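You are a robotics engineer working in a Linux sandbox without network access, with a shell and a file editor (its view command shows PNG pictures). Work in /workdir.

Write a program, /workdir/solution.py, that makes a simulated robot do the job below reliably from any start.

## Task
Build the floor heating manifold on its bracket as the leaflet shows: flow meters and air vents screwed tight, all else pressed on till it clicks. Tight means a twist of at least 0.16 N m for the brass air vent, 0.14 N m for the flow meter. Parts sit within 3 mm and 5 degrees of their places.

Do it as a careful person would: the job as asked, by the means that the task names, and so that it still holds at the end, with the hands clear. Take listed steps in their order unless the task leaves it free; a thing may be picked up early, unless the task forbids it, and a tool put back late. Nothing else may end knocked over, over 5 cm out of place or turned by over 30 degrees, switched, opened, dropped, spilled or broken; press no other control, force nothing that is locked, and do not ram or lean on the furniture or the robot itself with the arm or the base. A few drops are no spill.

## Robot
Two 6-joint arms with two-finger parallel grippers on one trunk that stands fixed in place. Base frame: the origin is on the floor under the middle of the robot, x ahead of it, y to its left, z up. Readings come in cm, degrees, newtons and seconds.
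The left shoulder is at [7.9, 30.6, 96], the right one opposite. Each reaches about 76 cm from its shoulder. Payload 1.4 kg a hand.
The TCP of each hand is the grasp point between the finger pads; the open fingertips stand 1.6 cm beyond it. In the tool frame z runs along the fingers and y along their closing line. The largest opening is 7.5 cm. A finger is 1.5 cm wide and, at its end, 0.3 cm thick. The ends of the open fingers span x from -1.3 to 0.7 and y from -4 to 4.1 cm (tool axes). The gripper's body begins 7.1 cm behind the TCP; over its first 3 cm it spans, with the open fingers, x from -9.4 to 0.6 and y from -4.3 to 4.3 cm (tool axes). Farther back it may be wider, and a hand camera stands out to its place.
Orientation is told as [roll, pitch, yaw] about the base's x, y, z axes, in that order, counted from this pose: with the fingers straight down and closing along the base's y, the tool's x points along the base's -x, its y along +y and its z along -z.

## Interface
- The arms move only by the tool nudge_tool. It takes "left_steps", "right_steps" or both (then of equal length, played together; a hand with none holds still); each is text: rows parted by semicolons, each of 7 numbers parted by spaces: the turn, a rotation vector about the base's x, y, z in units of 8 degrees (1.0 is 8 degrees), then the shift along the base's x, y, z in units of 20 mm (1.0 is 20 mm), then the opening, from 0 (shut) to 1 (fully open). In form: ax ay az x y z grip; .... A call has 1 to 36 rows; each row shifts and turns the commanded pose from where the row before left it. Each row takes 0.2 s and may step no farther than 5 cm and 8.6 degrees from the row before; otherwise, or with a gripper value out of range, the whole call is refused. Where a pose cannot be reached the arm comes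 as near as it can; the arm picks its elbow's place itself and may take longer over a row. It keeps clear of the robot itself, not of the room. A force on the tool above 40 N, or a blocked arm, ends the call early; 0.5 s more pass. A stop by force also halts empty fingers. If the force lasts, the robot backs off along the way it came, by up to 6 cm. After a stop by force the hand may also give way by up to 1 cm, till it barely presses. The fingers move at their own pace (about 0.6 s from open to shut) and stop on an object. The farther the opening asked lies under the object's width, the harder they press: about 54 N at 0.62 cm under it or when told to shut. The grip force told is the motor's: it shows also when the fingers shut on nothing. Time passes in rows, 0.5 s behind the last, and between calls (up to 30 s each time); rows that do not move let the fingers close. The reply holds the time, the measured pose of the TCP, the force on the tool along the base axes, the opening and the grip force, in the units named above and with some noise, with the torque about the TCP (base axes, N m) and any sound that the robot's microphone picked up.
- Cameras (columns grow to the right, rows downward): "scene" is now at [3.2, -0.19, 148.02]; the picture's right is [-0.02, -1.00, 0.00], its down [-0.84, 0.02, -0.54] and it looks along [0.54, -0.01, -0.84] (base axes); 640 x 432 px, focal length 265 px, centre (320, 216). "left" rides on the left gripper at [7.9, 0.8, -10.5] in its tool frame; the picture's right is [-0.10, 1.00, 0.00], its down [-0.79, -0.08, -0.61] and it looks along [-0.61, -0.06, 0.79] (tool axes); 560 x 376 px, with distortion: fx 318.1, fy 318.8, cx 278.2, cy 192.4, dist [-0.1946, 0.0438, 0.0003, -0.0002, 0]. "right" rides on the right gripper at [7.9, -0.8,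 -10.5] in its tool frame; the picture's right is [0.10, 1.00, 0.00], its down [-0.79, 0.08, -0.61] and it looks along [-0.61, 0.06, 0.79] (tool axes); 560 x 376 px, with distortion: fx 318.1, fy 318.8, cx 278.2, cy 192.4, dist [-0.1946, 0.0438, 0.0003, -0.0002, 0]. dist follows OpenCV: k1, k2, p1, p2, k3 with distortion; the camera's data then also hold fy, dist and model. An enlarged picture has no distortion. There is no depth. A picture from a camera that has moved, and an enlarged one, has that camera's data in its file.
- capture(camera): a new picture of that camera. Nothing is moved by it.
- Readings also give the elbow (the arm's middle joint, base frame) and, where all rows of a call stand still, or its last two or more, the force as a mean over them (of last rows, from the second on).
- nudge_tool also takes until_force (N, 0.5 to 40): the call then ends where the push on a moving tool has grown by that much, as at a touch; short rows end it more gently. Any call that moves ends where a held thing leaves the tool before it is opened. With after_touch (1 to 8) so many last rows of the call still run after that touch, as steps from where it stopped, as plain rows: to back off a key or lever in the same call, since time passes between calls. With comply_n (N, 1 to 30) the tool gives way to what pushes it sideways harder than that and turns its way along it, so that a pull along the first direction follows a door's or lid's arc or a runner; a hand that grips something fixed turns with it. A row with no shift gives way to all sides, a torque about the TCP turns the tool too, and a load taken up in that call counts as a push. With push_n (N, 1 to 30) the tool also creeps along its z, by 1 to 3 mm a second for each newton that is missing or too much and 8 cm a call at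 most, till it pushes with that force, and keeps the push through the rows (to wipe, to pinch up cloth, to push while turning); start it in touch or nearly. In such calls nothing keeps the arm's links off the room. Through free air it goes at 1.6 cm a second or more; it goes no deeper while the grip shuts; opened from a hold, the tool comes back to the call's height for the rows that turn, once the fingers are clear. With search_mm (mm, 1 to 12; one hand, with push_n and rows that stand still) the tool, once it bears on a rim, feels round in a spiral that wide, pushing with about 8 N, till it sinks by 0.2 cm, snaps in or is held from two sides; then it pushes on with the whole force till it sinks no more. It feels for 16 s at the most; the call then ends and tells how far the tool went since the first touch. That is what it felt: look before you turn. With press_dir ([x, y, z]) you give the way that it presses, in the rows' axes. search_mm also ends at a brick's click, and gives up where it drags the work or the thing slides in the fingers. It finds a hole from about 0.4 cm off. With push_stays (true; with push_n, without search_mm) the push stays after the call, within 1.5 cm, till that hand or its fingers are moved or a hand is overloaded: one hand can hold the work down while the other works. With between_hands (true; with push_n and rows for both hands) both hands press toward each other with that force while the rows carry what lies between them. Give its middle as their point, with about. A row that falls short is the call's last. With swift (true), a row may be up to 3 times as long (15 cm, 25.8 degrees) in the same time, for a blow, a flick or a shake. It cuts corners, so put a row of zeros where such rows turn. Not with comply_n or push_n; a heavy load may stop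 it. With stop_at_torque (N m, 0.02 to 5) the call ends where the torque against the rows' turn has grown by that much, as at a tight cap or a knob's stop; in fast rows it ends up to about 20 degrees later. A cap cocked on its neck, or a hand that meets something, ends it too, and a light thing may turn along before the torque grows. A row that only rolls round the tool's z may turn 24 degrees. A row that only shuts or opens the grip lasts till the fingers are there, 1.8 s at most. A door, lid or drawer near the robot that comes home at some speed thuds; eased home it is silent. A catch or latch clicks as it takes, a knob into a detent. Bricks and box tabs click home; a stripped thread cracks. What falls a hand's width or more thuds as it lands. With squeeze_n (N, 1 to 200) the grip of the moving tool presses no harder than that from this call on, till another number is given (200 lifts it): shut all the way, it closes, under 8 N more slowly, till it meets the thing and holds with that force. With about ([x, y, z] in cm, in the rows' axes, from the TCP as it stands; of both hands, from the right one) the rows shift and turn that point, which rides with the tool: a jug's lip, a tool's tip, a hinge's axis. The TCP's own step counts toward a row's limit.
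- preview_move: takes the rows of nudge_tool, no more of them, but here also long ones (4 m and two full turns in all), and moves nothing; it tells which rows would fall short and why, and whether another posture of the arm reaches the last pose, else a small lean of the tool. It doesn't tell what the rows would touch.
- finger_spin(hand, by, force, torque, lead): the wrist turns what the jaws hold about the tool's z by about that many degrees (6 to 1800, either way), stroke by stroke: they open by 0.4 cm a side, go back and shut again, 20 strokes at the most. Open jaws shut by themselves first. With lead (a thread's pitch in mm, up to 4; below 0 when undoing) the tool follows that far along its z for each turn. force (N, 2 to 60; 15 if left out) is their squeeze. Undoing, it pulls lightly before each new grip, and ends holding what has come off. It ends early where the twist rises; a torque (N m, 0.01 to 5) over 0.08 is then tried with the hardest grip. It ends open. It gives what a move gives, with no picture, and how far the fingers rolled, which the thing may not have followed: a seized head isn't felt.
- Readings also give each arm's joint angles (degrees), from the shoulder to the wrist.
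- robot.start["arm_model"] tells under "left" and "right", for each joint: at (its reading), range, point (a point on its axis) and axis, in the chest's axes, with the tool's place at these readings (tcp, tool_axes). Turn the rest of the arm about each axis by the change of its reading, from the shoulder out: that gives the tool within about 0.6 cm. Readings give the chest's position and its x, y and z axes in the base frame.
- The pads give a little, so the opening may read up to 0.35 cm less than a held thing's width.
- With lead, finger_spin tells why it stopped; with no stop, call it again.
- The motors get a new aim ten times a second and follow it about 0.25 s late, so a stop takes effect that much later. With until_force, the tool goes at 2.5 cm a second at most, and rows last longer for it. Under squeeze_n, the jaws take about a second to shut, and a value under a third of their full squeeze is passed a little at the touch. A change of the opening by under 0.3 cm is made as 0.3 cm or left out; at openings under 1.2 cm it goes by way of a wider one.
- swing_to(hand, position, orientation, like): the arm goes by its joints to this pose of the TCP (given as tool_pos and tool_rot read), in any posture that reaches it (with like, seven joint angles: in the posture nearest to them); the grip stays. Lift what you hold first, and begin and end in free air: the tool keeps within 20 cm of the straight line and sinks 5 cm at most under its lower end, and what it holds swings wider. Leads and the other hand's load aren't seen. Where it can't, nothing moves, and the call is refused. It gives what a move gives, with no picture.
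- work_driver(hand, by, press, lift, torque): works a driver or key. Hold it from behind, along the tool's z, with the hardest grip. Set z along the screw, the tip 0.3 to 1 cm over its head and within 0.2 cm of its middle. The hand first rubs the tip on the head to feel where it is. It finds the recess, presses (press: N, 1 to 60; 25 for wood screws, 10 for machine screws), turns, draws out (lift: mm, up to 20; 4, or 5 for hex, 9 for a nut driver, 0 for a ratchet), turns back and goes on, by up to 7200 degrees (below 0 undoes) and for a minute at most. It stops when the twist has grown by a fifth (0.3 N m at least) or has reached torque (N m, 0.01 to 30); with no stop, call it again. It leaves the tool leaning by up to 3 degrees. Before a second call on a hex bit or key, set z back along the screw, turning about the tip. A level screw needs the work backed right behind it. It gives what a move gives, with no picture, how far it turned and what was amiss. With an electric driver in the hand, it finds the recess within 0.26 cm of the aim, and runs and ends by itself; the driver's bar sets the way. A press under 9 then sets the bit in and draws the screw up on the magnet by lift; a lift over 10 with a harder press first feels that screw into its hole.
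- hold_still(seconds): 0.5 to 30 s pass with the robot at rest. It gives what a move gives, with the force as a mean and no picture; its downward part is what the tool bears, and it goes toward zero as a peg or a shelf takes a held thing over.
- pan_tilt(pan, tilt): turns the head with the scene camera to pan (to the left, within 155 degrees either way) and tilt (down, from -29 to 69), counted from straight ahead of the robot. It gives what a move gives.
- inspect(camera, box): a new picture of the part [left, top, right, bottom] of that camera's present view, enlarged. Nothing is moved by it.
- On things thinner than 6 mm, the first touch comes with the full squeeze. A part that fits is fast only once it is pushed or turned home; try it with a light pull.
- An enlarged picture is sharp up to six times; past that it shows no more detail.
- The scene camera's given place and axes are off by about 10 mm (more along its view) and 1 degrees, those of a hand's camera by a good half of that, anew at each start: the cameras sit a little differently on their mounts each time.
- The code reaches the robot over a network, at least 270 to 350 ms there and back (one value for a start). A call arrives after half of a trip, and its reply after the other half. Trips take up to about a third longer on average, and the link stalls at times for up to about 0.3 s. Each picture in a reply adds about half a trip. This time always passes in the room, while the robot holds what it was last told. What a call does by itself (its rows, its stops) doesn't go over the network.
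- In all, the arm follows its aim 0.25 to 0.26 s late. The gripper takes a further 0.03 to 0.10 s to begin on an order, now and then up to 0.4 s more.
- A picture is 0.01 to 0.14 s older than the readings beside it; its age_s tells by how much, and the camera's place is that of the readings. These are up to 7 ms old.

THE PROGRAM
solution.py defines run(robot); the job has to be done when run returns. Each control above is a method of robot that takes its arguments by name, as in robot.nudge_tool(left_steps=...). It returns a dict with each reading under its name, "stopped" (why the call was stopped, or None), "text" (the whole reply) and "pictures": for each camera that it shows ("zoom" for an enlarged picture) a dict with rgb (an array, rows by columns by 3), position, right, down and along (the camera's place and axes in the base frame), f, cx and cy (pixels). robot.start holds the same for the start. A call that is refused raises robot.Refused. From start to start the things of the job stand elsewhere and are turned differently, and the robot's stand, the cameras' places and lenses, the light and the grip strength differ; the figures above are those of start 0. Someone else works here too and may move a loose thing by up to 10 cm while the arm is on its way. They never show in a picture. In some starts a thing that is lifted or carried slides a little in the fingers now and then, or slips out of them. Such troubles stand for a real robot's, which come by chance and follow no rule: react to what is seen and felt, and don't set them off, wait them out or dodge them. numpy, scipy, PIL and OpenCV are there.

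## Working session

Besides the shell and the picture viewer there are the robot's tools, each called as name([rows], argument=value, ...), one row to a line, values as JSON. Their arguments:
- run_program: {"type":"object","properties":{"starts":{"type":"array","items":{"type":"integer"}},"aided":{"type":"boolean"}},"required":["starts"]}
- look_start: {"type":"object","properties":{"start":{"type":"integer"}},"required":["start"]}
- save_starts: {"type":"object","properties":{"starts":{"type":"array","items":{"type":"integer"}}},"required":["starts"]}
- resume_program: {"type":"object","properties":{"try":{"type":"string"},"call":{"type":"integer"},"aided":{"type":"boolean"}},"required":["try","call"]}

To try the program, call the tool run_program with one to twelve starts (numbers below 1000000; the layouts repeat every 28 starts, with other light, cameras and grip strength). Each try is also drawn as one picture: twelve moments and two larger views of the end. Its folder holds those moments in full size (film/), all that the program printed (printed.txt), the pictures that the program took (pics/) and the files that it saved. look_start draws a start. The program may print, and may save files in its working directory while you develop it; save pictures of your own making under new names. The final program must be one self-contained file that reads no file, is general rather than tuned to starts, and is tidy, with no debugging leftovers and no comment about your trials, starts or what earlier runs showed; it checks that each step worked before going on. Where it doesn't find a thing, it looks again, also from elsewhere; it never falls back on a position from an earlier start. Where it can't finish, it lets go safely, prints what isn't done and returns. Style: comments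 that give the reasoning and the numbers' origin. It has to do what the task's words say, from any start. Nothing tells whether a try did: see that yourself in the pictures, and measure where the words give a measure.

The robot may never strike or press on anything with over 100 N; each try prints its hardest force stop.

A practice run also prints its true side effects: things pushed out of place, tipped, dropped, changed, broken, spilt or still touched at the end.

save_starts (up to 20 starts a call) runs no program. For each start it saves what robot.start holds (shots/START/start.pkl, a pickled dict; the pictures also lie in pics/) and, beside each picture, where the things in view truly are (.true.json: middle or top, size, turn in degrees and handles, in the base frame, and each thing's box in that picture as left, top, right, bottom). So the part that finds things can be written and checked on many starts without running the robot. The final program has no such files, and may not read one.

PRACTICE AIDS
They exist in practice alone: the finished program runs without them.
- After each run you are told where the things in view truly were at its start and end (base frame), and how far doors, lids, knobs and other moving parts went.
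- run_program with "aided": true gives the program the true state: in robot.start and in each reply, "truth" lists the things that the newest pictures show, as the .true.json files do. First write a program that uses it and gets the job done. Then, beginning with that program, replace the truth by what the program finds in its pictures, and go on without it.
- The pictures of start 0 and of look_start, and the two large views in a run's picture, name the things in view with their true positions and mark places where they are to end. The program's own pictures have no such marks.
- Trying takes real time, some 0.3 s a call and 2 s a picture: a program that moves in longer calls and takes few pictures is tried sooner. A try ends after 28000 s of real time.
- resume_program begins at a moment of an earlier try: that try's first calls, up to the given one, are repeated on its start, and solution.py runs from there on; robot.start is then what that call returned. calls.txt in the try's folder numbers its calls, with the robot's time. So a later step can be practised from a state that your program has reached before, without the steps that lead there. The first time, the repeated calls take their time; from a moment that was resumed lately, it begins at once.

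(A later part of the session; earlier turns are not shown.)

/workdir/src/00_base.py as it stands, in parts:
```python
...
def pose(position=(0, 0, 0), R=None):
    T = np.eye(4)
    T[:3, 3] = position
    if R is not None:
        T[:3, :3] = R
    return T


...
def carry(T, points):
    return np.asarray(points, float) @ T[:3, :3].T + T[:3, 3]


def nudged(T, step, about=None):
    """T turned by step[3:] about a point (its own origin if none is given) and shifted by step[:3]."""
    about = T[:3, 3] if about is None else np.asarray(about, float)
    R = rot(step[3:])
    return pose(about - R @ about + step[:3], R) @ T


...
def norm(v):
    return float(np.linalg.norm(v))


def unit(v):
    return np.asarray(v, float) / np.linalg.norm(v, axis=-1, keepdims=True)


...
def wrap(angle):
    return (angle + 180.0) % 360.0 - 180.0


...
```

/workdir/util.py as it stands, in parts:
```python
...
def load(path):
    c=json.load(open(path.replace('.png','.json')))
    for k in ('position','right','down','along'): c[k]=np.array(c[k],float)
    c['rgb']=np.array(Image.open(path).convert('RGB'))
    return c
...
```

```bash
cd /workdir; cat c1.py c3.py c5.py c6.py exp.py; ls runs shots shots/0 shots/0/pics; cat shots/0/pics/000_scene.true.json | head -150
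```

```text
from cal import *
D=dict(bx=9.5,by=16,bz=1.2,bx0=5.0,rz0=4.3,rz1=8.3,rx=10.,rw=2.0,rl=9.4,rt=.3,hr=1.05,pitch=5.5,cy0=7.8,cy1=9.4,cin=1.65,cout=2.05,ch=2.2,pw=2.0,sx=8,sy=14.5,sr=.38,ctop=1.95)
def mk(d):
    s=Shape()
    s.box((d['bx0']-d['bx'],d['bx0']+d['bx']),(-d['by'],d['by']),(0,d['bz']),'top')
    for x,z in ((0,d['rz0']),(d['rx'],d['rz1'])):
        s.box((x-d['rw'],x+d['rw']),(-d['rl'],d['rl']),(z-d['rt'],z),'top bottom')
        for y in (-1,0,1): s.ring(d['hr'],z,(x,y*d['pitch']))
        for sg in (-1,1):
            s.box((x-d['pw'],x+d['pw']),(sg*d['cy0'],sg*d['cy1']),(d['bz'],z-d['rt']),'sides bottom')
            for sx in (-1,1):
                prof=[(d['cin'],0),(d['cin'],d['ch']-.5),(d['ctop'],d['ch']),(d['cout'],d['ch']),(d['cout'],0)]
                s.solid([(x+sx*a,sg*y,z+b) for a,b in prof for y in (d['cy0'],d['cy1'])])
                for y in (d['cy0'],d['cy1']): s.outline([(x+sx*a,sg*y,z+b) for a,b in prof],False)
                for a,b in (prof[0],prof[3],prof[4]): s.outline([(x+sx*a,sg*y,z+b) for y in (d['cy0'],d['cy1'])],False)
    for a in (-1,1):
        for b in (-1,1): s.ring(d['sr'],d['bz']+.03,(d['bx0']+a*d['sx'],b*d['sy']))
    return [s]
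B=flat([52.8,-6.5,74],-.4)
G=[]
for vs in ([(3,6),(7,2),(7,3)],[(7,7),(7,8),(7,9)],[(7,27),(7,28),(7,29)],[(7,33)],[(6,47)],[(6,21)]):
    V=[View(pic(*a)) for a in vs]
    T=inv(V[0].read)@B
    T,sc=search6(V[0],mk(D)[0],T,50) if len(G) in (2,3,4) else search(V[0],mk(D)[0],T,40);print(sc)
    G.append(dict(views=V[:1],T=T,all=V))
bundle(mk,D,[],G,(12,10,8,8,6,5,4,3,3,2))
for g in G: g['views']=g['all']
D=bundle(mk,D,[k for k in D if k!='pitch'],G,(5,4,4,3,3,2,2,2))
ims=[]
for g in G:
    C=B@inv(g['T']);print(gap(C,g['views'][0].read))
    for v in g['views']: ims.append(overlay(v,[(Trace(v,mk(D)[0],g['T']).pixels(g['T']),(0,255,0))],1.5))
tile([ims[i] for i in (0,3,4,7)],2,'tmp/a.png')
from cal import *
import pickle
def mount(side):
    s=1 if side=='left' else -1
    R=np.array([[-.0998*s,.995,0],[-.787,-.079*s,-.612],[-.609,-.061*s,.791]]).T
    return pose([7.93,.8*s,-10.5],Rotation.from_matrix(R).as_matrix())
D=dict(xf=.55,t0=.24,z1=-1.15,t1=.7,z2=-4.95,t2=2.2,t3=2.22,zb=-6.35,xb1=-2.25,xb2=-4.3,yb1=0.05,yb2=.18,xp=.8,xb0=-.75,ztip=1.6,tb1=2.05,xf2=.62,xt=.55)
def fingers(d,w,side):
    s=Shape();m=1 if side=='right' else -1
    for sg in (-1,1):
        Y=lambda t:sg*(w/2+t)
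        outer=[(d['xf'],Y(d['t0']),1.45),(d['xf'],Y(d['t1']),d['z1']),(d['xf2'],Y(d['t2']),d['z2'])]
        back=[(d['xb0'],Y(0),1.45),(d['xb1'],Y(d['yb1']),0),(d['xb2'],Y(d['yb2']),-2.3)]
        s.outline(outer,False);s.outline(back,False)
        s.outline([(d['xf2'],Y(d['t2']+.02),d['z2']-.3),(d['xf2'],Y(d['t3']),-6.2)],False)
        s.outline([(d['xt'],Y(.02),d['ztip']),(d['xt'],Y(.18),d['ztip'])],False)
        s.solid([(x,Y(y),z) for x in (-.1,0) for y in (.2,.21) for z in (-1,-1.1)])
    s.outline([(d['xp'],m*(-w/2+.8),d['zb']),(d['xp'],m*(-w/2+3.0),d['zb'])],False)
    return s
cfg=[(7.51,'right'),(7.51,'left'),(3.8,'right'),(0.,'right')]
def mk(d): return [fingers(d,*c) for c in cfg]
if __name__=='__main__':
  G=[]
  for st in range(18):
    S=pickle.load(open(f'shots/{st}/start.pkl','rb'))
    for k,side in enumerate(('right','left')):
        v=View(S['pictures'][side]);T=inv(mount(side))
        T0=T;T,sc=locate(v,mk(D)[k],T,[.5,.5,.5,.6,.6,.6])
        G.append(dict(views=[v],T=T,key=k,side=side,sc=sc,prior=T0,sig=[.3,.3,.3,.3,.3,.3]))
  for n,k in ((7,2),(11,3)):
    pass
  print([round(float(g['sc']),2) for g in G])
  
  D=bundle(mk,D,[k for k in D if k not in('ztip',)],G,(5,4,4,3,3,2,2,2),prior=.1)
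  for side in ('right','left'):
    E=np.array([gap(inv(g['T']),mount(side)) for g in G if g['side']==side]);print(side,np.median(E,0),E.std(0),np.abs(E).max(0))
  ims=[]
  for g in G[:4]:
    v=g['views'][0];ims.append(overlay(v,[(Trace(v,mk(D)[g['key']],g['T']).pixels(g['T']),(0,255,0))],1.5)[200:])
  tile(ims,2,'tmp/a.png')
  pickle.dump((D,G[0]['T']),open('tmp/fing.pkl','wb'))
  for n,k in ((3,0),(4,0),(7,2),(8,2),(11,3),(12,3)):
    g=dict(views=[View(pic(8,n))],T=G[0]['T'],key=k);g['prior']=G[0]['T'];g['sig']=[1,1,1,.01,.01,.01];bundle(mk,D,[],[g],(6,4,3,2,2),verbose=False);print(n,carry(g['T'],[0,0,0]),carry(G[0]['T'],[0,0,0]))
from cal import *
D=dict(vr=1.6,vz0=1.55,vz1=4.8,vr2=1.33,vz2=5.0,vcr=.42,vcz=5.8,vk=1.63,vkz=4.0,
 mr=1.27,mz1=2.4,mr2=1.1,mz2=2.6,mt=.75,mtz=6.25,mt2=.62,
 tr=2.0,tz1=3.1,tr2=1.85,tf=1.65,
 hb=1.95,hz0=.9,hr=2.0,hz1=4.7,hr2=1.65,hz2=5.0,hc=1.0,
 cr=1.6,cz=1.75,ci=.85,cg=1.0,
 bw=1.6,bh=3.2,by0=-13.9,by1=13.6,sr=1.15,sz=.7,sr2=1.05,sz2=.8,si=.9,vy=-11.8,ty=11.8,pr=.75,pz=2.0,pr2=.68,pi=.5,ph=.33,b0=8.0,b1=9.0,gr=1.3,gz0=.45,gz=1.3,gr2=1.12,gz2=1.5,n0=13.9,n1=16.4,nr=1.75,ti=.2)
def bar(d,blue):
    s=Shape();w=d['bw'];h=d['bh']
    s.box((-w+.03,w-.03),(d['by0'],d['by1']),(0,h-.03),'')
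    for sg in (-1,1):
        for y in (d['b0'],d['b1']):
            s.outline([(-w+.3,sg*y,h+.01),(w-.3,sg*y,h+.01)],False)
            for sx in (-1,1): s.outline([(sx*w,sg*y,.3),(sx*w,sg*y,h-.3)],False)
    for y in [d['vy']]+([] if blue else [-5.5,0,5.5]):
        s.lathe([(d['sr'],h),(d['sr'],h+d['sz']),(d['sr2'],h+d['sz2'])],(0,y));s.ring(d['si'],h+d['sz2'],(0,y))
    if blue:
        for y in (-5.5,0,5.5): s.lathe([(d['gr'],h+d['gz0']),(d['gr'],h+d['gz']),(d['gr2'],h+d['gz2'])],(0,y))
    s.lathe([(d['pr'],h),(d['pr'],h+d['pz'])],(0,d['ty']));s.ring(d['pi'],h+d['pz'],(0,d['ty']))
    hexa=[[(d['nr']*np.sin(a),y,h/2+d['nr']*np.cos(a)) for a in np.arange(6)*np.pi/3] for y in (d['n0'],d['n1'])]
    s.solid(hexa[0]+hexa[1]);s.outline(hexa[0]);s.outline(hexa[1])
    for a,b in zip(*hexa): s.outline([a,b],False)
    return s
def mk(d):
    v=Shape();v.lathe([(d['vr'],d['vz0']),(d['vr'],d['vkz']),(d['vk'],d['vkz']+.01),(d['vk'],d['vz1']),(d['vr2'],d['vz2']),(d['vcr'],d['vz2']),(d['vcr'],d['vcz'])],rings=(0,3,4,5,6))
    m=Shape();m.lathe([(d['mr'],.8),(d['mr'],d['mz1']),(d['mr2'],d['mz2']),(d['mt'],d['mz2']),(d['mt'],d['mtz']),(d['mt2'],6.4)],rings=(0,1,2,3,5))
    t=Shape();t.lathe([(d['tr'],2),(d['tr'],d['tz1']),(d['tr2'],3.3)]);t.ring(d['tf'],3.3)
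    h=Shape();h.lathe([(d['hb'],0),(d['hb'],d['hz0']),(d['hr'],d['hz0']),(d['hr'],d['hz1']),(d['hr2'],d['hz2']),(d['hc'],d['hz2']),(d['hc'],5.4)],rings=(0,2,3,4,5,6))
    c=Shape();c.lathe([(d['cr'],0),(d['cr'],d['cz'])]);c.ring(d['ci'],1.8)
    return [v,m,t,h,c,bar(d,0),bar(d,1)]
if __name__=='__main__':
  import pickle;D=pickle.load(open('tmp/parts.pkl','rb'));D.update(vy=-11.8,ty=11.8,pz=2.1,sz=.7,sz2=.8,sr=1.15,sr2=1.05,si=.85,n1=16.2,b0=8.2,b1=9.0,vz0=1.7);G=[];S=mk(D)
  def add(key,P,pics,yaw=0,sig=[.7,.7,.7,2,2,2.5]):
    V=[View(pic(*a)) for a in pics];T0=inv(V[0].read)@flat(P,yaw)
    T,sc=locate(V[0],S[key],T0,sig);print(key,pics,round(sc,2),gap(T,T0)) if key>4 else 0
    G.append(dict(views=V,T=T,key=key,prior=T0,sig=sig))
  hs=[.6,.6,.6,.3,.3,.3]
  add(0,[62.7,-28.1,75.4],[(6,26),(6,28)]);add(0,[61.3,-40,75.4],[(6,26)]);add(0,[62.7,-28.1,75.4],[(6,5)],sig=hs)
  add(1,[68,-34.7,75.4],[(6,26),(6,29)]);add(1,[68,-34.7,75.4],[(6,5)],sig=hs)
  add(2,[56.2,-27.3,74.2],[(6,26),(6,30)]);add(2,[54.8,-39.2,74.2],[(6,26)]);add(2,[56.2,-27.3,74.2],[(6,5)],sig=hs)
  add(3,[44.8,-20.9,74],[(6,35),(6,36)]);add(3,[44.8,-20.9,74],[(3,9)],sig=hs)
  add(4,[44.7,-14.5,74],[(6,35),(6,37)]);add(4,[44.7,-14.5,74],[(3,9)],sig=hs)
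  for key,c in ((5,np.array([49.3,28.2,76.6])),(6,np.array([52.4,20.8,76.6]))):
    c=c+.75*np.array([np.cos(.4),np.sin(.4),0])
    add(key,c,[(3,7)],113,hs)
    add(key,c,[(7,14),(7,15),(7,13)],113);add(key,c,[(7,22),(7,21)],113);add(key,c,[(6,10),(6,9)],113);add(key,c,[(6,16),(6,15)],113)
  D=bundle(mk,D,[k for k in D if k not in('vcz','tr','hr','cr','bh','ti')],G,(4,4,3,3,2,2,2),prior=.1)
  import pickle;pickle.dump(D,open('tmp/parts2.pkl','wb'))
  S=mk(D)
  def ov(g,i): v=g['views'][i];return overlay(v,[(Trace(v,S[g['key']],g['T'],(),7).pixels(g['T']),(0,255,0))],1,flip=True)
  tile([ov(G[13],1),ov(G[14],0),ov(G[16],0)],3,'tmp/a.png')
from cal import *
import pickle,kin
am=pickle.load(open('shots/0/start.pkl','rb'))['arm_model']
K=kin.Kin(am['right'])
L=pickle.load(open('runs/009_start0/log.pkl','rb'))
A=[];B=[]
for l in L:
    if l['st']:break
    p,R,J,_=K.fk(l['q'],True);J[:3]/=100
    tau=J.T@np.r_[l['F'],l['T']];dq=np.radians(l['qc']-l['q'])
    A.append(dq);B.append(tau)
    if l['tag']!='rand':print(l['tag'],np.degrees(dq).round(1),tau.round(2))
A=np.array(A);B=np.array(B)
for j in range(6):
    c=np.linalg.lstsq(np.c_[A[:,j],np.ones(len(A))],B[:,j],rcond=None)[0];print(j,c,np.std(B[:,j]-c[0]*A[:,j]-c[1]))
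exec(open('c1.py').read().split("B=flat")[0].split('from cal import *')[1])
D.update(bz=1.1,rz0=4.4,rz1=8.4,rt=.36,hr=1.04,cin=1.67)
B=flat([52.8,-6.5,74],-.4);T=None
for n in (26,35,42,43,54):
    v=View(pic(9,n));T0=inv(v.read)@B
    T,sc=locate(v,mk(D)[0],T0,[.7,.7,.7,2.5,2.5,2.5],about=[0,0,13])
    C=B@inv(T);tool=np.array([0,0,13.2]);print(n,round(sc,2),'true-read at tip',carry(C,tool)-carry(v.read,tool),gap(C,v.read)[3:],'tip',carry(C,tool))
import pickle
def run(robot):
    R=H(robot,'right');log=[]
    def rec(tag):
        qc,_=R.K.ik(R.p,R.R,R.q());r=R.r
        log.append(dict(tag=tag,qc=qc,q=R.q(),pc=R.p.copy(),p=R.mp(),R=R.mR(),F=r['right_force'],T=r['right_torque'],t=r['time'],st=r['stopped']))
        print(tag,r['time'],'dq',(qc-R.q()).round(1),'dp',(R.p-R.mp()).round(2),'p',R.mp(),r['right_tool_rot'],r['right_force'],r['right_torque'],r['stopped'] or '')
    R.jgo([50,-14,97],hand(20,40),g=0);R.go([62.3,-9.2,90],hand(20,50),still=3);rec('start')
    rng=np.random.default_rng(0);c=R.p.copy()
    for i in range(14):
        R.go(c+rng.normal(size=3)*(.5 if i<7 else .15),still=3);rec('rand')
    for i in range(3): R.r=robot.hold_still(seconds=1.5);rec('hold')
    R.go([62.3,-9.2,85.2],still=3);rec('above');R.pic()
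    for i in range(16):
        R.go(R.p+[0,0,-.4],still=3);rec('down')
        if i in (5,10,15): R.pic()
        if abs(R.r['right_force'][2])>32 or R.r['stopped']:break
    R.pic()
    R.r=robot.hold_still(seconds=3);rec('hold')
    R.go([62.3,-9.2,87],still=3);rec('up')
    R.go(R.p+[0,0,-6],v=.3,until_force=6);rec('until');print(R.r['text'])
    R.go(R.p+[0,0,3],still=3);rec('up3');R.sync()
    R.go(R.p+[0,0,-2.7],still=3);rec('near')
    R.go(still=14,push_n=25,press_dir=[0,0,-1]);rec('push');print(R.r['text']);R.pic()
    R.r=robot.hold_still(seconds=1);rec('hold')
    R.go(R.p+[0,0,3],still=3);rec('up3')
    pickle.dump(log,open('log.pkl','wb'))
runs:
002_start1
003_start0
005_start0
006_start0
007_start0
008_start0
009_start0

shots:
0
1
10
11
12
13
14
15
16
17
2
3
4
5
6
7
8
9

shots/0:
pics
start.pkl

shots/0/pics:
000_left.json
000_left.png
000_left.true.json
000_right.json
000_right.png
000_right.true.json
000_scene.json
000_scene.png
000_scene.true.json
{"time_s": 0.0, "things": [{"name": "red flow bar", "centre": [49.3, 28.2, 78.3], "size": [30.9, 3.5, 7.1], "yaw": 23.0, "tilt": 0, "foot_top_z": [74.8, 81.9], "box": [210, 176, 243, 257]}, {"name": "blue return bar", "centre": [52.4, 20.8, 78.3], "size": [30.9, 3.5, 7.1], "yaw": 23.0, "tilt": 0, "foot_top_z": [74.8, 81.9], "box": [233, 169, 269, 247]}, {"name": "flow meter", "centre": [68.7, -28.8, 78.6], "size": [2.6, 2.6, 6.4], "yaw": -97.0, "tilt": 0, "foot_top_z": [75.4, 81.8], "box": [389, 157, 399, 172]}, {"name": "flow meter", "centre": [68.0, -34.7, 78.6], "size": [2.6, 2.6, 6.4], "yaw": -97.0, "tilt": 0, "foot_top_z": [75.4, 81.8], "box": [406, 158, 416, 173]}, {"name": "flow meter", "centre": [67.2, -40.7, 78.6], "size": [2.6, 2.6, 6.4], "yaw": -97.0, "tilt": 0, "foot_top_z": [75.4, 81.8], "box": [423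, 159, 434, 173]}, {"name": "red locking collar", "centre": [45.2, 4.8, 74.9], "size": [3.2, 3.2, 1.8], "yaw": -81.0, "tilt": 0, "foot_top_z": [74.0, 75.8], "box": [294, 222, 305, 234]}, {"name": "red locking collar", "centre": [41.5, -7.4, 74.9], "size": [3.2, 3.2, 1.8], "yaw": -108.0, "tilt": 0, "foot_top_z": [74.0, 75.8], "box": [333, 232, 344, 244]}, {"name": "red locking collar", "centre": [44.7, -14.5, 74.9], "size": [3.2, 3.2, 1.8], "yaw": -66.0, "tilt": 0, "foot_top_z": [74.0, 75.8], "box": [355, 223, 366, 234]}, {"name": "brass air vent", "centre": [62.7, -28.1, 78.3], "size": [3.3, 3.3, 5.8], "yaw": -97.0, "tilt": 0, "foot_top_z": [75.4, 81.2], "box": [390, 170, 402, 184]}, {"name": "brass air vent", "centre": [61.3, -40.0, 78.3], "size": [3.3, 3.3, 5.8], "yaw": -97.0, "tilt": 0, "foot_top_z": [75.4, 81.2]}, {"name": "white valve head", "centre": [44.8, -20.9, 76.7], "size": [4.0, 4.0, 5.4], "yaw": -63.0, "tilt": 0, "foot_top_z": [74.0, 79.4], "box": [374, 216, 389, 235]}, {"name": "white valve head", "centre": [46.9, -34.9, 76.7], "size": [4.0, 4.0, 5.4], "yaw": -100.0, "tilt": 0, "foot_top_z": [74.0, 79.4], "box": [415, 212, 421, 228]}, {"name": "white valve head", "centre": [43.7, -44.6, 76.7], "size": [4.0, 4.0, 5.4], "yaw": -88.0, "tilt": 0, "foot_top_z": [74.0, 79.4], "box": [447, 218, 461, 236]}, {"name": "red thermometer", "centre": [56.2, -27.3, 75.8], "size": [4.0, 4.0, 3.3], "yaw": -97.0, "tilt": 0, "foot_top_z": [74.2, 77.5], "box": [389, 190, 402, 201]}, {"name": "blue thermometer", "centre": [54.8, -39.2, 75.8], "size": [4.0, 4.0, 3.3], "yaw": -97.0, "tilt": 0, "foot_top_z": [74.2, 77.5], "box": [431, 194, 438, 204]}, {"name": "bar rest", "centre": [51.5, 24.8, 75.3], "size": [15.0, 22.0, 2.6], "yaw": -67.0, "tilt": 0, "foot_top_z": [74.0, 76.6],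 "box": [209, 182, 272, 249]}]}
```

View /workdir/start0/pics/000_scene.png

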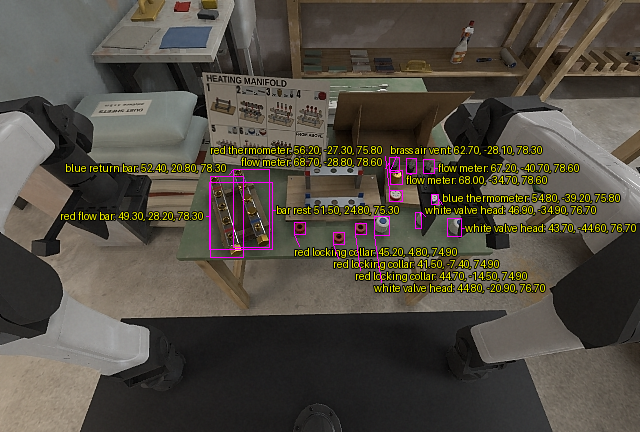

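```bash
cd /workdir; ls runs/003_start0/pics runs/006_start0/pics runs/007_start0/pics| grep png | tr '\n' ' '; cat runs/009_start0/printed.txt | head -120
```

```text
000_left.png 000_right.png 000_scene.png 001_zoom.png 002_zoom.png 003_zoom.png 004_zoom.png 005_zoom.png 006_zoom.png 007_zoom.png 008_zoom.png 009_zoom.png 000_left.png 000_right.png 000_scene.png 002_zoom.png 003_zoom.png 004_zoom.png 005_zoom.png 009_left.png 010_zoom.png 011_zoom.png 015_left.png 016_zoom.png 021_left.png 026_right.png 028_zoom.png 029_zoom.png 030_zoom.png 035_right.png 036_zoom.png 037_zoom.png 042_left.png 044_zoom.png 046_zoom.png 047_right.png 050_zoom.png 051_left.png 000_left.png 000_right.png 000_scene.png 002_zoom.png 003_zoom.png 007_left.png 008_zoom.png 009_zoom.png 013_left.png 014_zoom.png 015_zoom.png 021_left.png 022_zoom.png 027_right.png 028_zoom.png 029_zoom.png 033_right.png start 4.5 dq [ 0.   0.1  0.1 -0.7  0.1 -0.3] dp [0.18 0.05 0.  ] p [62.12 -9.25 90.  ] [0.5, -49.5, 19.5] [0.0, -0.4, 1.6] [0.01, 0.06, 0.0] 
rand 6.1 dq [ 0.   0.  -0.2  0.1  0.2 -0.3] dp [0.08 0.   0.12] p [62.28 -9.27 90.2 ] [0.5, -49.9, 19.5] [-0.4, -1.2, -0.3] [0.03, -0.01, -0.04] 
rand 7.7 dq [ 0.  -0.1  0.2 -0.3  0.  -0.5] dp [ 0.05 -0.03  0.07] p [62.3  -9.44 90.11] [0.5, -49.8, 19.3] [0.6, 0.6, 0.6] [0.01, 0.04, 0.0] 
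rand 9.2 dq [-0.   0.3 -0.4  0.2  0.2 -0.1] dp [ 0.12 -0.03 -0.14] p [62.83 -8.7  89.79] [0.4, -50.1, 19.8] [-2.8, -1.4, -0.5] [-0.01, -0.03, -0.03] 
rand 10.8 dq [-0.1 -0.4  0.1 -0.6  0.1 -0.3] dp [ 0.21 -0.    0.47] p [61.46 -9.51 89.55] [0.4, -49.1, 19.6] [3.6, 1.3, 0.2] [0.01, 0.0, -0.02] 
rand 12.4 dq [ 0.1 -0.4  0.2 -0.7  0.3 -0.1] dp [0.2  0.03 0.47] p [60.94 -9.34 88.91] [0.4, -49.1, 19.9] [3.0, 1.4, -0.4] [0.01, 0.05, 0.01] 
rand 14.0 dq [-0.1  0.3 -0.1  0.6 -0.1 -0.4] dp [-0.12 -0.16 -0.36] p [62.05 -9.31 90.2 ] [0.4, -50.7, 19.5] [-3.2, -0.7, -0.8] [0.02, -0.04, -0.03] 
rand 15.6 dq [ 0.   0.3 -0.2  0.6  0.3  0. ] dp [-0.11 -0.11 -0.32] p [62.62 -8.57 90.26] [0.3, -50.7, 20.0] [-2.9, -1.5, 0.0] [0.06, -0.03, 0.01] 
rand 17.1 dq [-0.2 -0.2  0.4  0.4 -0.1 -0.4] dp [-0.21 -0.2  -0.19] p [62.71 -9.1  90.24] [0.3, -50.6, 19.5] [0.9, 0.9, -0.7] [0.02, -0.02, -0.03] 
rand 18.7 dq [-0.  -0.2  0.1  0.1  0.  -0.3] dp [-0.03 -0.09  0.04] p [62.47 -9.1  89.85] [0.3, -50.1, 19.6] [2.4, 0.8, -0.7] [0.03, 0.0, -0.01] 
rand 20.3 dq [-0.1 -0.4  0.3 -0.2  0.  -0.3] dp [ 0.   -0.08  0.28] p [62.16 -9.19 89.75] [0.3, -49.7, 19.6] [4.1, 0.8, 0.0] [0.05, 0.0, -0.01] 
rand 21.9 dq [-0.  -0.4  0.2 -0.3 -0.  -0.3] dp [ 0.09 -0.09  0.31] p [62.06 -9.14 89.67] [0.3, -49.6, 19.7] [2.8, 0.7, 0.3] [0.01, 0.01, 0.05] 
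rand 23.5 dq [-0.1  0.  -0.2  0.3 -0.1 -0.3] dp [ 0.   -0.06  0.02] p [62.38 -9.11 90.03] [0.3, -50.1, 19.6] [-1.9, -1.0, -0.9] [0.04, -0.02, 0.02] 
rand 25.1 dq [-0.  -0.4  0.1  0.1 -0.  -0.3] dp [ 0.01 -0.09  0.29] p [62.19 -9.13 89.83] [0.3, -49.8, 19.7] [2.3, 1.4, 0.3] [0.0, 0.02, 0.02] 
rand 26.7 dq [-0.2  0.1 -0.3  0.6 -0.2 -0.4] dp [-0.04 -0.13 -0.08] p [62.56 -9.26 90.31] [0.3, -50.4, 19.5] [-2.1, -0.6, -0.6] [0.03, -0.05, 0.01] 
hold 29.0 dq [-0.2  0.1 -0.3  0.6 -0.2 -0.4] dp [-0.06 -0.13 -0.1 ] p [62.58 -9.26 90.33] [0.3, -50.5, 19.5] [-2.2, -0.7, -0.9] [0.02, -0.03, 0.0] 
hold 31.2 dq [-0.2  0.1 -0.2  0.6 -0.2 -0.4] dp [-0.07 -0.12 -0.12] p [62.59 -9.27 90.35] [0.3, -50.5, 19.5] [-1.0, 0.0, -1.0] [0.05, 0.0, -0.02] 
hold 33.5 dq [-0.1  0.1 -0.2  0.6 -0.2 -0.4] dp [-0.09 -0.11 -0.15] p [62.61 -9.28 90.38] [0.3, -50.5, 19.5] [-1.5, -0.8, -0.4] [0.01, -0.03, -0.01] 
above 35.3 dq [ 0.   0.3 -0.3 -0.4 -0.1 -0.3] dp [ 0.18  0.1  -0.06] p [62.12 -9.3  85.26] [0.3, -49.7, 19.6] [-0.5, -0.5, 1.3] [-0.01, 0.01, 0.01] 
down 37.4 dq [ 0.   0.3  0.  -0.6 -0.1 -0.3] dp [ 0.1   0.05 -0.16] p [62.2  -9.25 84.96] [0.3, -49.7, 19.6] [-0.3, -0.4, 1.4] [0.01, 0.03, -0.01] 
down 38.9 dq [ 0.   0.4 -0.  -0.6 -0.1 -0.3] dp [ 0.11  0.07 -0.2 ] p [62.19 -9.27 84.6 ] [0.3, -49.8, 19.6] [-0.3, -0.1, 1.7] [0.02, 0.04, 0.0] 
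down 40.5 dq [-0.1  0.5  0.1 -0.8 -0.1 -0.3] dp [ 0.13  0.01 -0.36] p [62.17 -9.21 84.36] [0.3, -49.8, 19.6] [-4.2, -1.3, 7.2] [0.01, 0.11, 0.0] 
down 42.1 dq [ 0.   0.8  0.2 -1.3 -0.1 -0.3] dp [ 0.11  0.03 -0.66] p [62.19 -9.23 84.26] [0.3, -49.8, 19.6] [-7.1, -2.4, 12.5] [-0.01, 0.12, -0.01] 
down 43.7 dq [ 0.   1.2  0.3 -1.7 -0.1 -0.3] dp [ 0.11  0.04 -0.97] p [62.19 -9.24 84.17] [0.3, -49.8, 19.6] [-12.3, -4.4, 18.1] [-0.06, 0.14, 0.0] 
down 45.3 dq [ 0.   1.6  0.3 -2.1 -0.1 -0.3] dp [ 0.15  0.05 -1.25] p [62.15 -9.25 84.05] [0.3, -49.9, 19.6] [-15.1, -6.4, 21.5] [-0.03, 0.17, -0.01] 
down 47.3 dq [ 0.   1.9  0.3 -2.4  0.  -0.3] dp [ 0.14  0.06 -1.54] p [62.16 -9.26 83.94] [0.3, -49.9, 19.6] [-19.1, -7.5, 25.9] [-0.05, 0.17, 0.02] 
down 48.9 dq [ 0.   1.9  0.7 -2.6  0.  -0.3] dp [ 0.05  0.02 -1.68] p [62.25 -9.22 83.68] [0.4, -50.0, 19.6] [-22.1, -8.6, 28.7] [-0.06, 0.2, 0.0] 
down 50.5 dq [ 0.   2.1  0.6 -1.9  0.  -0.3] dp [-0.14 -0.08 -1.94] p [62.44 -9.12 83.54] [0.4, -50.7, 19.6] [-20.3, -8.3, 27.5] [-0.1, 0.17, 0.01] 
down 52.1 dq [-0.1  2.   0.7 -1.3  0.1 -0.3] dp [-0.34 -0.23 -2.12] p [62.64 -8.97 83.32] [0.5, -51.3, 19.6] [-20.8, -7.7, 28.5] [-0.04, 0.13, -0.01] 
 r t 53.3 cmd [62.3 -9.2 80.8] p [63.02, -8.81, 84.16] [0.9, -53.0, 19.4] F [-7.7, -3.7, 9.6] T [-0.03, 0.09, 0.01] w 0.0 0.1 ['stops so far: 1, the hardest at 41 N', 'stopped in row 3 (right hand): the force on the tool passed its limit at 41 N (the readings are from after the stop); the commanded pose is now the measured one']
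down 53.3 dq [ 0.   3.1  0.6 -0.8  0.4 -0.3] dp [-0.72 -0.39 -3.36] p [63.02 -8.81 84.16] [0.9, -53.0, 19.4] [-7.7, -3.7, 9.6] [-0.03, 0.09, 0.01] stopped in row 3 (right hand): the force on the tool passed its limit at 41 N (the readings are from after the stop); the commanded pose is now the measured one
hold 58.0 dq [ 0.   3.1  0.7 -0.8  0.4 -0.3] dp [-0.74 -0.4  -3.39] p [63.04 -8.8  84.19] [0.9, -53.0, 19.4] [-10.3, -3.6, 9.7] [-0.04, 0.02, -0.02] 
up 59.9 dq [ 0.1  1.3  1.4 -0.8  0.4 -0.3] dp [-0.52 -0.26 -2.08] p [62.82 -8.94 89.08] [0.9, -51.9, 19.4] [-0.1, -0.1, -0.5] [0.06, -0.01, -0.02] 
 r t 64.7 cmd [62.3 -9.2 81. ] p [62.78, -8.95, 84.6] [1.0, -51.8, 19.3] F [-2.0, -0.8, -0.1] T [0.01, -0.04, -0.02] w 0.0 0.1 ['stops so far: 1, the hardest at 41 N', "stopped in row 20 (right hand): the force on the tool changed by as much as was asked; the commanded pose now lies on the row's line, as far along as the tool got"]
until 64.7 dq [ 0.1  3.6  1.2 -2.9  0.5 -0.3] dp [-0.48 -0.25 -3.6 ] p [62.78 -8.95 84.6 ] [1.0, -51.8, 19.3] [-2.0, -0.8, -0.1] [0.01, -0.04, -0.02] stopped in row 20 (right hand): the force on the tool changed by as much as was asked; the commanded pose now lies on the row's line, as far along as the tool got
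time: 64.7
left_tool_pos: [29.96, 39.14, 100.14]
left_tool_rot: [0.4, 0.7, 0.6]
left_force: [0.6, 0.1, 0.3]
left_torque: [0.0, 0.01, 0.01]
left_gripper_width: 7.51
left_finger_force: 0.1
left_joint angles: [-17.7, 6.2, 0.0, 93.3, 81.0, 90.5, -17.1]
left_elbow: [10.59, 31.5, 122.19]
right_tool_pos: [62.78, -8.95, 84.6]
right_tool_rot: [1.0, -51.8, 19.3]
right_force: [-2.0, -0.8, -0.1]
right_torque: [0.01, -0.04, -0.02]
right_gripper_width: 0.0
right_finger_force: 0.1
right_joint angles: [20.2, 47.8, 0.0, 81.3, -1.0, 89.7, 0.5]
right_elbow: [26.21, -22.5, 113.71]
right joints allow a turn about the tool's z of: [120.0, -120.0]
chest position: [-0.01, -0.01, 95.99]
chest axes: [[1.0, 0.0, 0.0], [0.0, 1.0, 0.0], [0.0, 0.0, 1.0]]
head pan, tilt: [-1.4, 57.2]
stops so far: 1, the hardest at 41 N
stopped in row 20 (right hand): the force on the tool changed by as much as was asked; the commanded pose now lies on the row's line, as far along as the tool got
up3 66.2 dq [ 0.1  2.5  1.9 -2.3  0.5 -0.3] dp [-0.62 -0.29 -3.18] p [62.92 -8.91 87.18] [0.9, -52.1, 19.4] [3.0, 1.1, 0.2] [0.02, -0.04, 0.05] 
near 67.8 dq [-0.1  0.8 -0.1 -1.2 -0.1  0. ] dp [ 0.29  0.04 -0.4 ] p [62.63 -8.95 84.88] [0.9, -51.5, 19.4] [0.0, -0.2, 0.4] [0.02, 0.03, 0.0] 
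 r t 71.8 cmd [62.92 -8.91 84.48] p [64.22, -8.36, 84.15] [1.2, -57.0, 19.2] F [4.0, 1.4, -0.6] T [0.05, -0.06, 0.03] w 0.0 0.7 ['stops so far: 2, the hardest at 41 N', 'stopped in row 15 (right hand): the force on the tool passed its limit at 40 N (the readings are from after the stop); the commanded pose is now the measured one']
push 71.8 dq [ 0.  -1.7 -1.3  7.9  0.1  0. ] dp [-1.3  -0.55  0.33] p [64.22 -8.36 84.15] [1.2, -57.0, 19.2] [4.0, 1.4, -0.6] [0.05, -0.06, 0.03] stopped in row 15 (right hand): the force on the tool passed its limit at 40 N (the readings are from after the stop); the commanded pose is now the measured one
time: 71.8
left_tool_pos: [29.95, 39.14, 100.14]
left_tool_rot: [0.3, 0.7, 0.6]
left_force: [-0.8, 0.2, -0.8]
left_mean force: [-0.06, 0.06, 0.06]
left_torque: [-0.01, 0.0, -0.05]
left_gripper_width: 7.51
left_finger_force: 0.0
left_joint angles: [-17.6, 6.2, 0.0, 93.3, 81.0, 90.5, -17.1]
left_elbow: [10.59, 31.5, 122.19]
right_tool_pos: [64.22, -8.36, 84.15]
right_tool_rot: [1.2, -57.0, 19.2]
right_force: [4.0, 1.4, -0.6]
right_mean force: [-15.1, -5.95, 19.8]
right_torque: [0.05, -0.06, 0.03]
right_gripper_width: 0.0
right_finger_force: 0.7
right_joint angles: [20.2, 49.9, 0.0, 82.4, -9.3, 89.6, 0.5]
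right_elbow: [26.81, -22.29, 113.0]
right joints allow a turn about the tool's z of: [120.0, -120.0]
chest position: [-0.01, -0.01, 95.99]
chest axes: [[1.0, 0.0, 0.0], [0.0, 1.0, 0.0], [0.0, 0.0, 1.0]]
head pan, tilt: [-1.4, 57.2]
stops so far: 2, the hardest at 41 N
stopped in row 15 (right hand): the force on the tool passed its limit at 40 N (the readings are from after the stop); the commanded pose is now the measured one
hold 74.1 dq [ 0.  -1.6 -1.3  7.9  0.   0. ] dp [-1.3  -0.52  0.28] p [64.22 -8.39 84.2 ] [1.2, -57.0, 19.2] [3.8, 0.4, -0.6] [0.01, -0.02, 0.02] 
up3 75.7 dq [ 0.  -1.3 -2.2  6.9  0.1  0. ] dp [-0.84 -0.3   0.86] p [63.76 -8.61 86.62] [1.1, -55.5, 19.3] [0.9, -0.1, -1.8] [0.01, 0.0, 0.02] 
```

```bash
cd /workdir; cat montage.py; python montage.py tmp/m.png 2 1 runs/003_start0/pics/00{2,3,4,5}_zoom.png;  python montage.py tmp/m2.png 2 1 runs/003_start0/pics/00{6,7,8,9}_zoom.png
```

```text
import sys
from PIL import Image, ImageDraw
def montage(files,out,cols=2,scale=1.0):
    ims=[Image.open(f).convert('RGB') for f in files]
    ims=[i.resize((int(i.width*scale),int(i.height*scale)),Image.LANCZOS) for i in ims]
    w=max(i.width for i in ims);h=max(i.height for i in ims)
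    rows=(len(ims)+cols-1)//cols
    M=Image.new('RGB',(w*cols,h*rows))
    for k,i in enumerate(ims):
        ImageDraw.Draw(i).text((3,3),files[k].split('/')[-1] if 'shots' not in files[k] else files[k],fill=(255,255,0))
        M.paste(i,((k%cols)*w,(k//cols)*h))
    M.save(out)
if __name__=='__main__':
    montage(sys.argv[4:],sys.argv[1],int(sys.argv[2]),float(sys.argv[3]))
```

View /workdir/tmp/m.png

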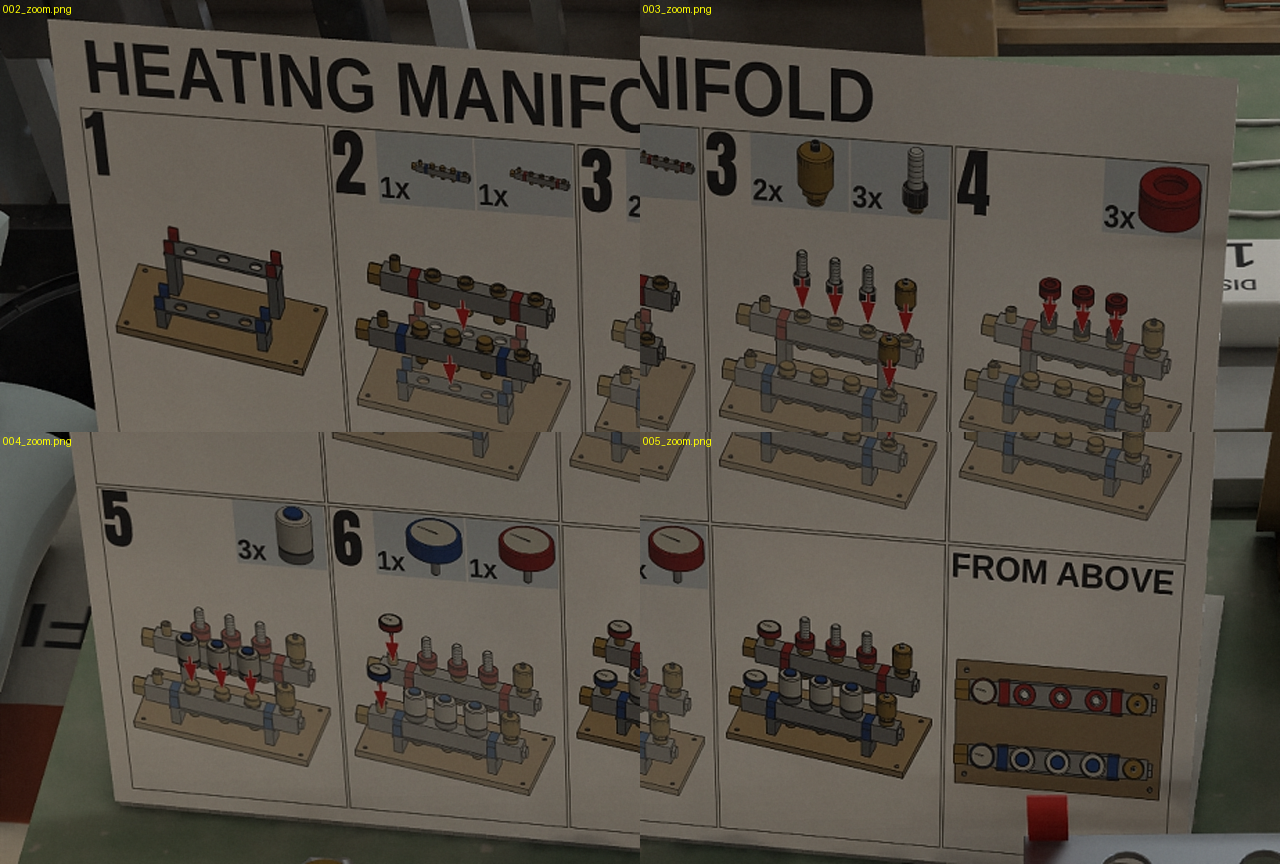

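View /workdir/tmp/m2.png

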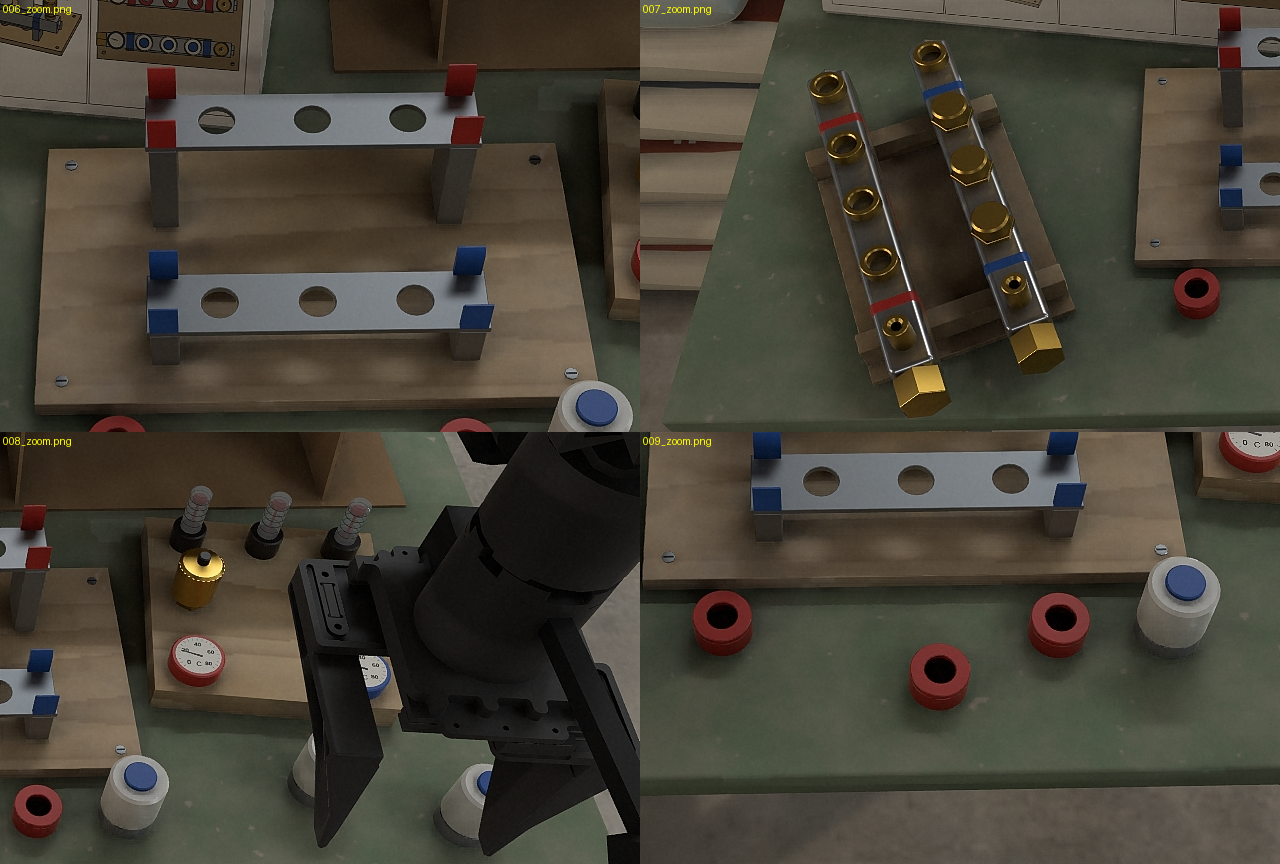

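```bash
cd /workdir; cat > src/30_chain.py <<'EOF'


# ---------------------------------------------------------------- an arm's joints

def turn_about(axis, a, b):
    """The angle that turns a onto b about the axis."""
    return np.degrees(np.arctan2(axis @ np.cross(a, b), a @ b - (axis @ a) * (axis @ b)))


class Chain:
    """The six joints of one arm as robot.start's arm_model tells them: swivel, three pitches, wrist yaw, roll."""

    def __init__(self, model, chest):
        moving = [i for i, axis in enumerate(model['axis']) if norm(axis) > 0.5]
        self.rest = np.array(model['at'])[moving]
        self.limits = np.array(model['range'])[moving]
        self.points = np.array(model['point'])[moving] + chest
        self.axes = unit(np.array(model['axis'])[moving])
        axes = Rotation.from_matrix(np.array(model['tool_axes']).T).as_matrix()
        self.tool = pose(np.array(model['tcp']) + chest, axes)
        # The axes of the last two joints meet in the wrist's centre.
        self.wrist = self.points[5] + self.axes[5] * (self.axes[5] @ (self.points[4] - self.points[5]))

    def frames(self, q):
        """The tool's pose, and a point on each joint's axis with that axis."""
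        R, shift, points, axes = np.eye(3), np.zeros(3), [], []
        for point, axis, angle in zip(self.points, self.axes, q - self.rest):
            points.append(R @ point + shift)
            axes.append(R @ axis)
            R = R @ rot(axis * angle)
            shift = points[-1] - R @ point
        return pose(shift, R) @ self.tool, np.array(points), np.array(axes)

    def forward(self, q):
        return self.frames(q)[0]

    def levers(self, q, point):
        """For each joint, how a point that rides on the tool moves (cm) and turns as the joint turns a radian."""
        _, points, axes = self.frames(q)
        return np.hstack([np.cross(axes, point - points), axes])

    def inverse(self, T):
        """The joint angles for a pose of the tool, with the elbow up; None if it is too far off."""
        (base, shoulder, elbow, hinge), (swivel, pitch, yaw, roll) = self.points[:4], self.axes[[0, 1, 4, 5]]
        motion = T @ inv(self.tool)
        q0 = turn_about(swivel, self.wrist - base, carry(motion, self.wrist) - base)
        motion = nudged(motion, np.r_[0, 0, 0, -q0 * swivel], base)
        new_roll = motion[:3, :3] @ roll
        new_yaw = unit(np.cross(pitch, new_roll)) * np.sign(yaw @ np.cross(pitch, roll))
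        total = turn_about(pitch, yaw, new_yaw)
        R = rot(total * pitch)
        q4 = turn_about(new_yaw, R @ roll, new_roll)
        q5 = turn_about(new_roll, new_yaw, motion[:3, :3] @ yaw)
        span = carry(motion, self.wrist) + R @ (hinge - self.wrist) - shoulder
        upper, fore = elbow - shoulder, hinge - elbow
        cosine = (span @ span - upper @ upper - fore @ fore) / (2 * norm(upper) * norm(fore))
        if abs(cosine) > 1:
            return None
        q2 = np.degrees(np.arccos(cosine)) - turn_about(pitch, upper, fore)
        q1 = turn_about(pitch, upper + rot(q2 * pitch) @ fore, span)
        q = self.rest + [q0, q1, q2, total - q1 - q2, q4, q5]
        middle = self.limits.mean(1)
        return middle + wrap(q - middle)
EOF
cat > t1.py <<'EOF'
import glob,pickle,time
for f in sorted(glob.glob('src/[0-3]*.py')): exec(open(f).read())
np.set_printoptions(precision=3,suppress=True,linewidth=160)
S=pickle.load(open('shots/3/start.pkl','rb'));print([k for k in S])
rng=np.random.default_rng(0)
for side in ('left','right'):
    C=Chain(S['arm_model'][side],np.array(S['chest position']));E=[]
    t=time.time()
    for i in range(300):
        q=np.array([0,30,80,20,90,0])+rng.uniform(-1,1,6)*[60,30,50,60,70,100]
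        T=C.forward(q);q2=C.inverse(T);E.append(np.r_[q2-q,gap(C.forward(q2),T)])
    print(np.median(np.abs(E),0),np.percentile(np.abs(E),97,0),(time.time()-t)/300)
    print(turn_about(C.axes[1],C.points[2]-C.points[1],C.points[3]-C.points[2]),C.rest, carry(inv(C.tool),C.wrist))
EOF
python t1.py; python montage.py tmp/m.png 6 0.42 shots/{0..17}/pics/000_scene.png
```

```text
['stopped', 'text', 'time', 'left_tool_pos', 'left_tool_rot', 'left_force', 'left_torque', 'left_gripper_width', 'left_finger_force', 'left_joint angles', 'left_elbow', 'right_tool_pos', 'right_tool_rot', 'right_force', 'right_torque', 'right_gripper_width', 'right_finger_force', 'right_joint angles', 'right_elbow', 'chest position', 'chest axes', 'head pan, tilt', 'pictures', 'arm_model']
[0.003 0.004 0.006 0.006 0.002 0.002 0.001 0.002 0.002 0.    0.    0.   ] [0.007 0.023 0.048 0.031 0.006 0.013 0.006 0.006 0.005 0.    0.    0.   ] 0.0004954067866007487
81.06135600221695 [ 0.    4.32 94.81 80.55 89.6  -0.44] [ -4.403  -0.007 -16.624]
[0.    0.    0.001 0.003 0.    0.001 0.    0.    0.    0.001 0.001 0.   ] [0.    0.001 0.003 0.006 0.    0.004 0.001 0.001 0.    0.002 0.002 0.001] 0.00047789494196573895
82.91301893934254 [-51.5    2.47  96.66  80.43  90.1  -50.9 ] [ -4.394   0.003 -16.625]
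```

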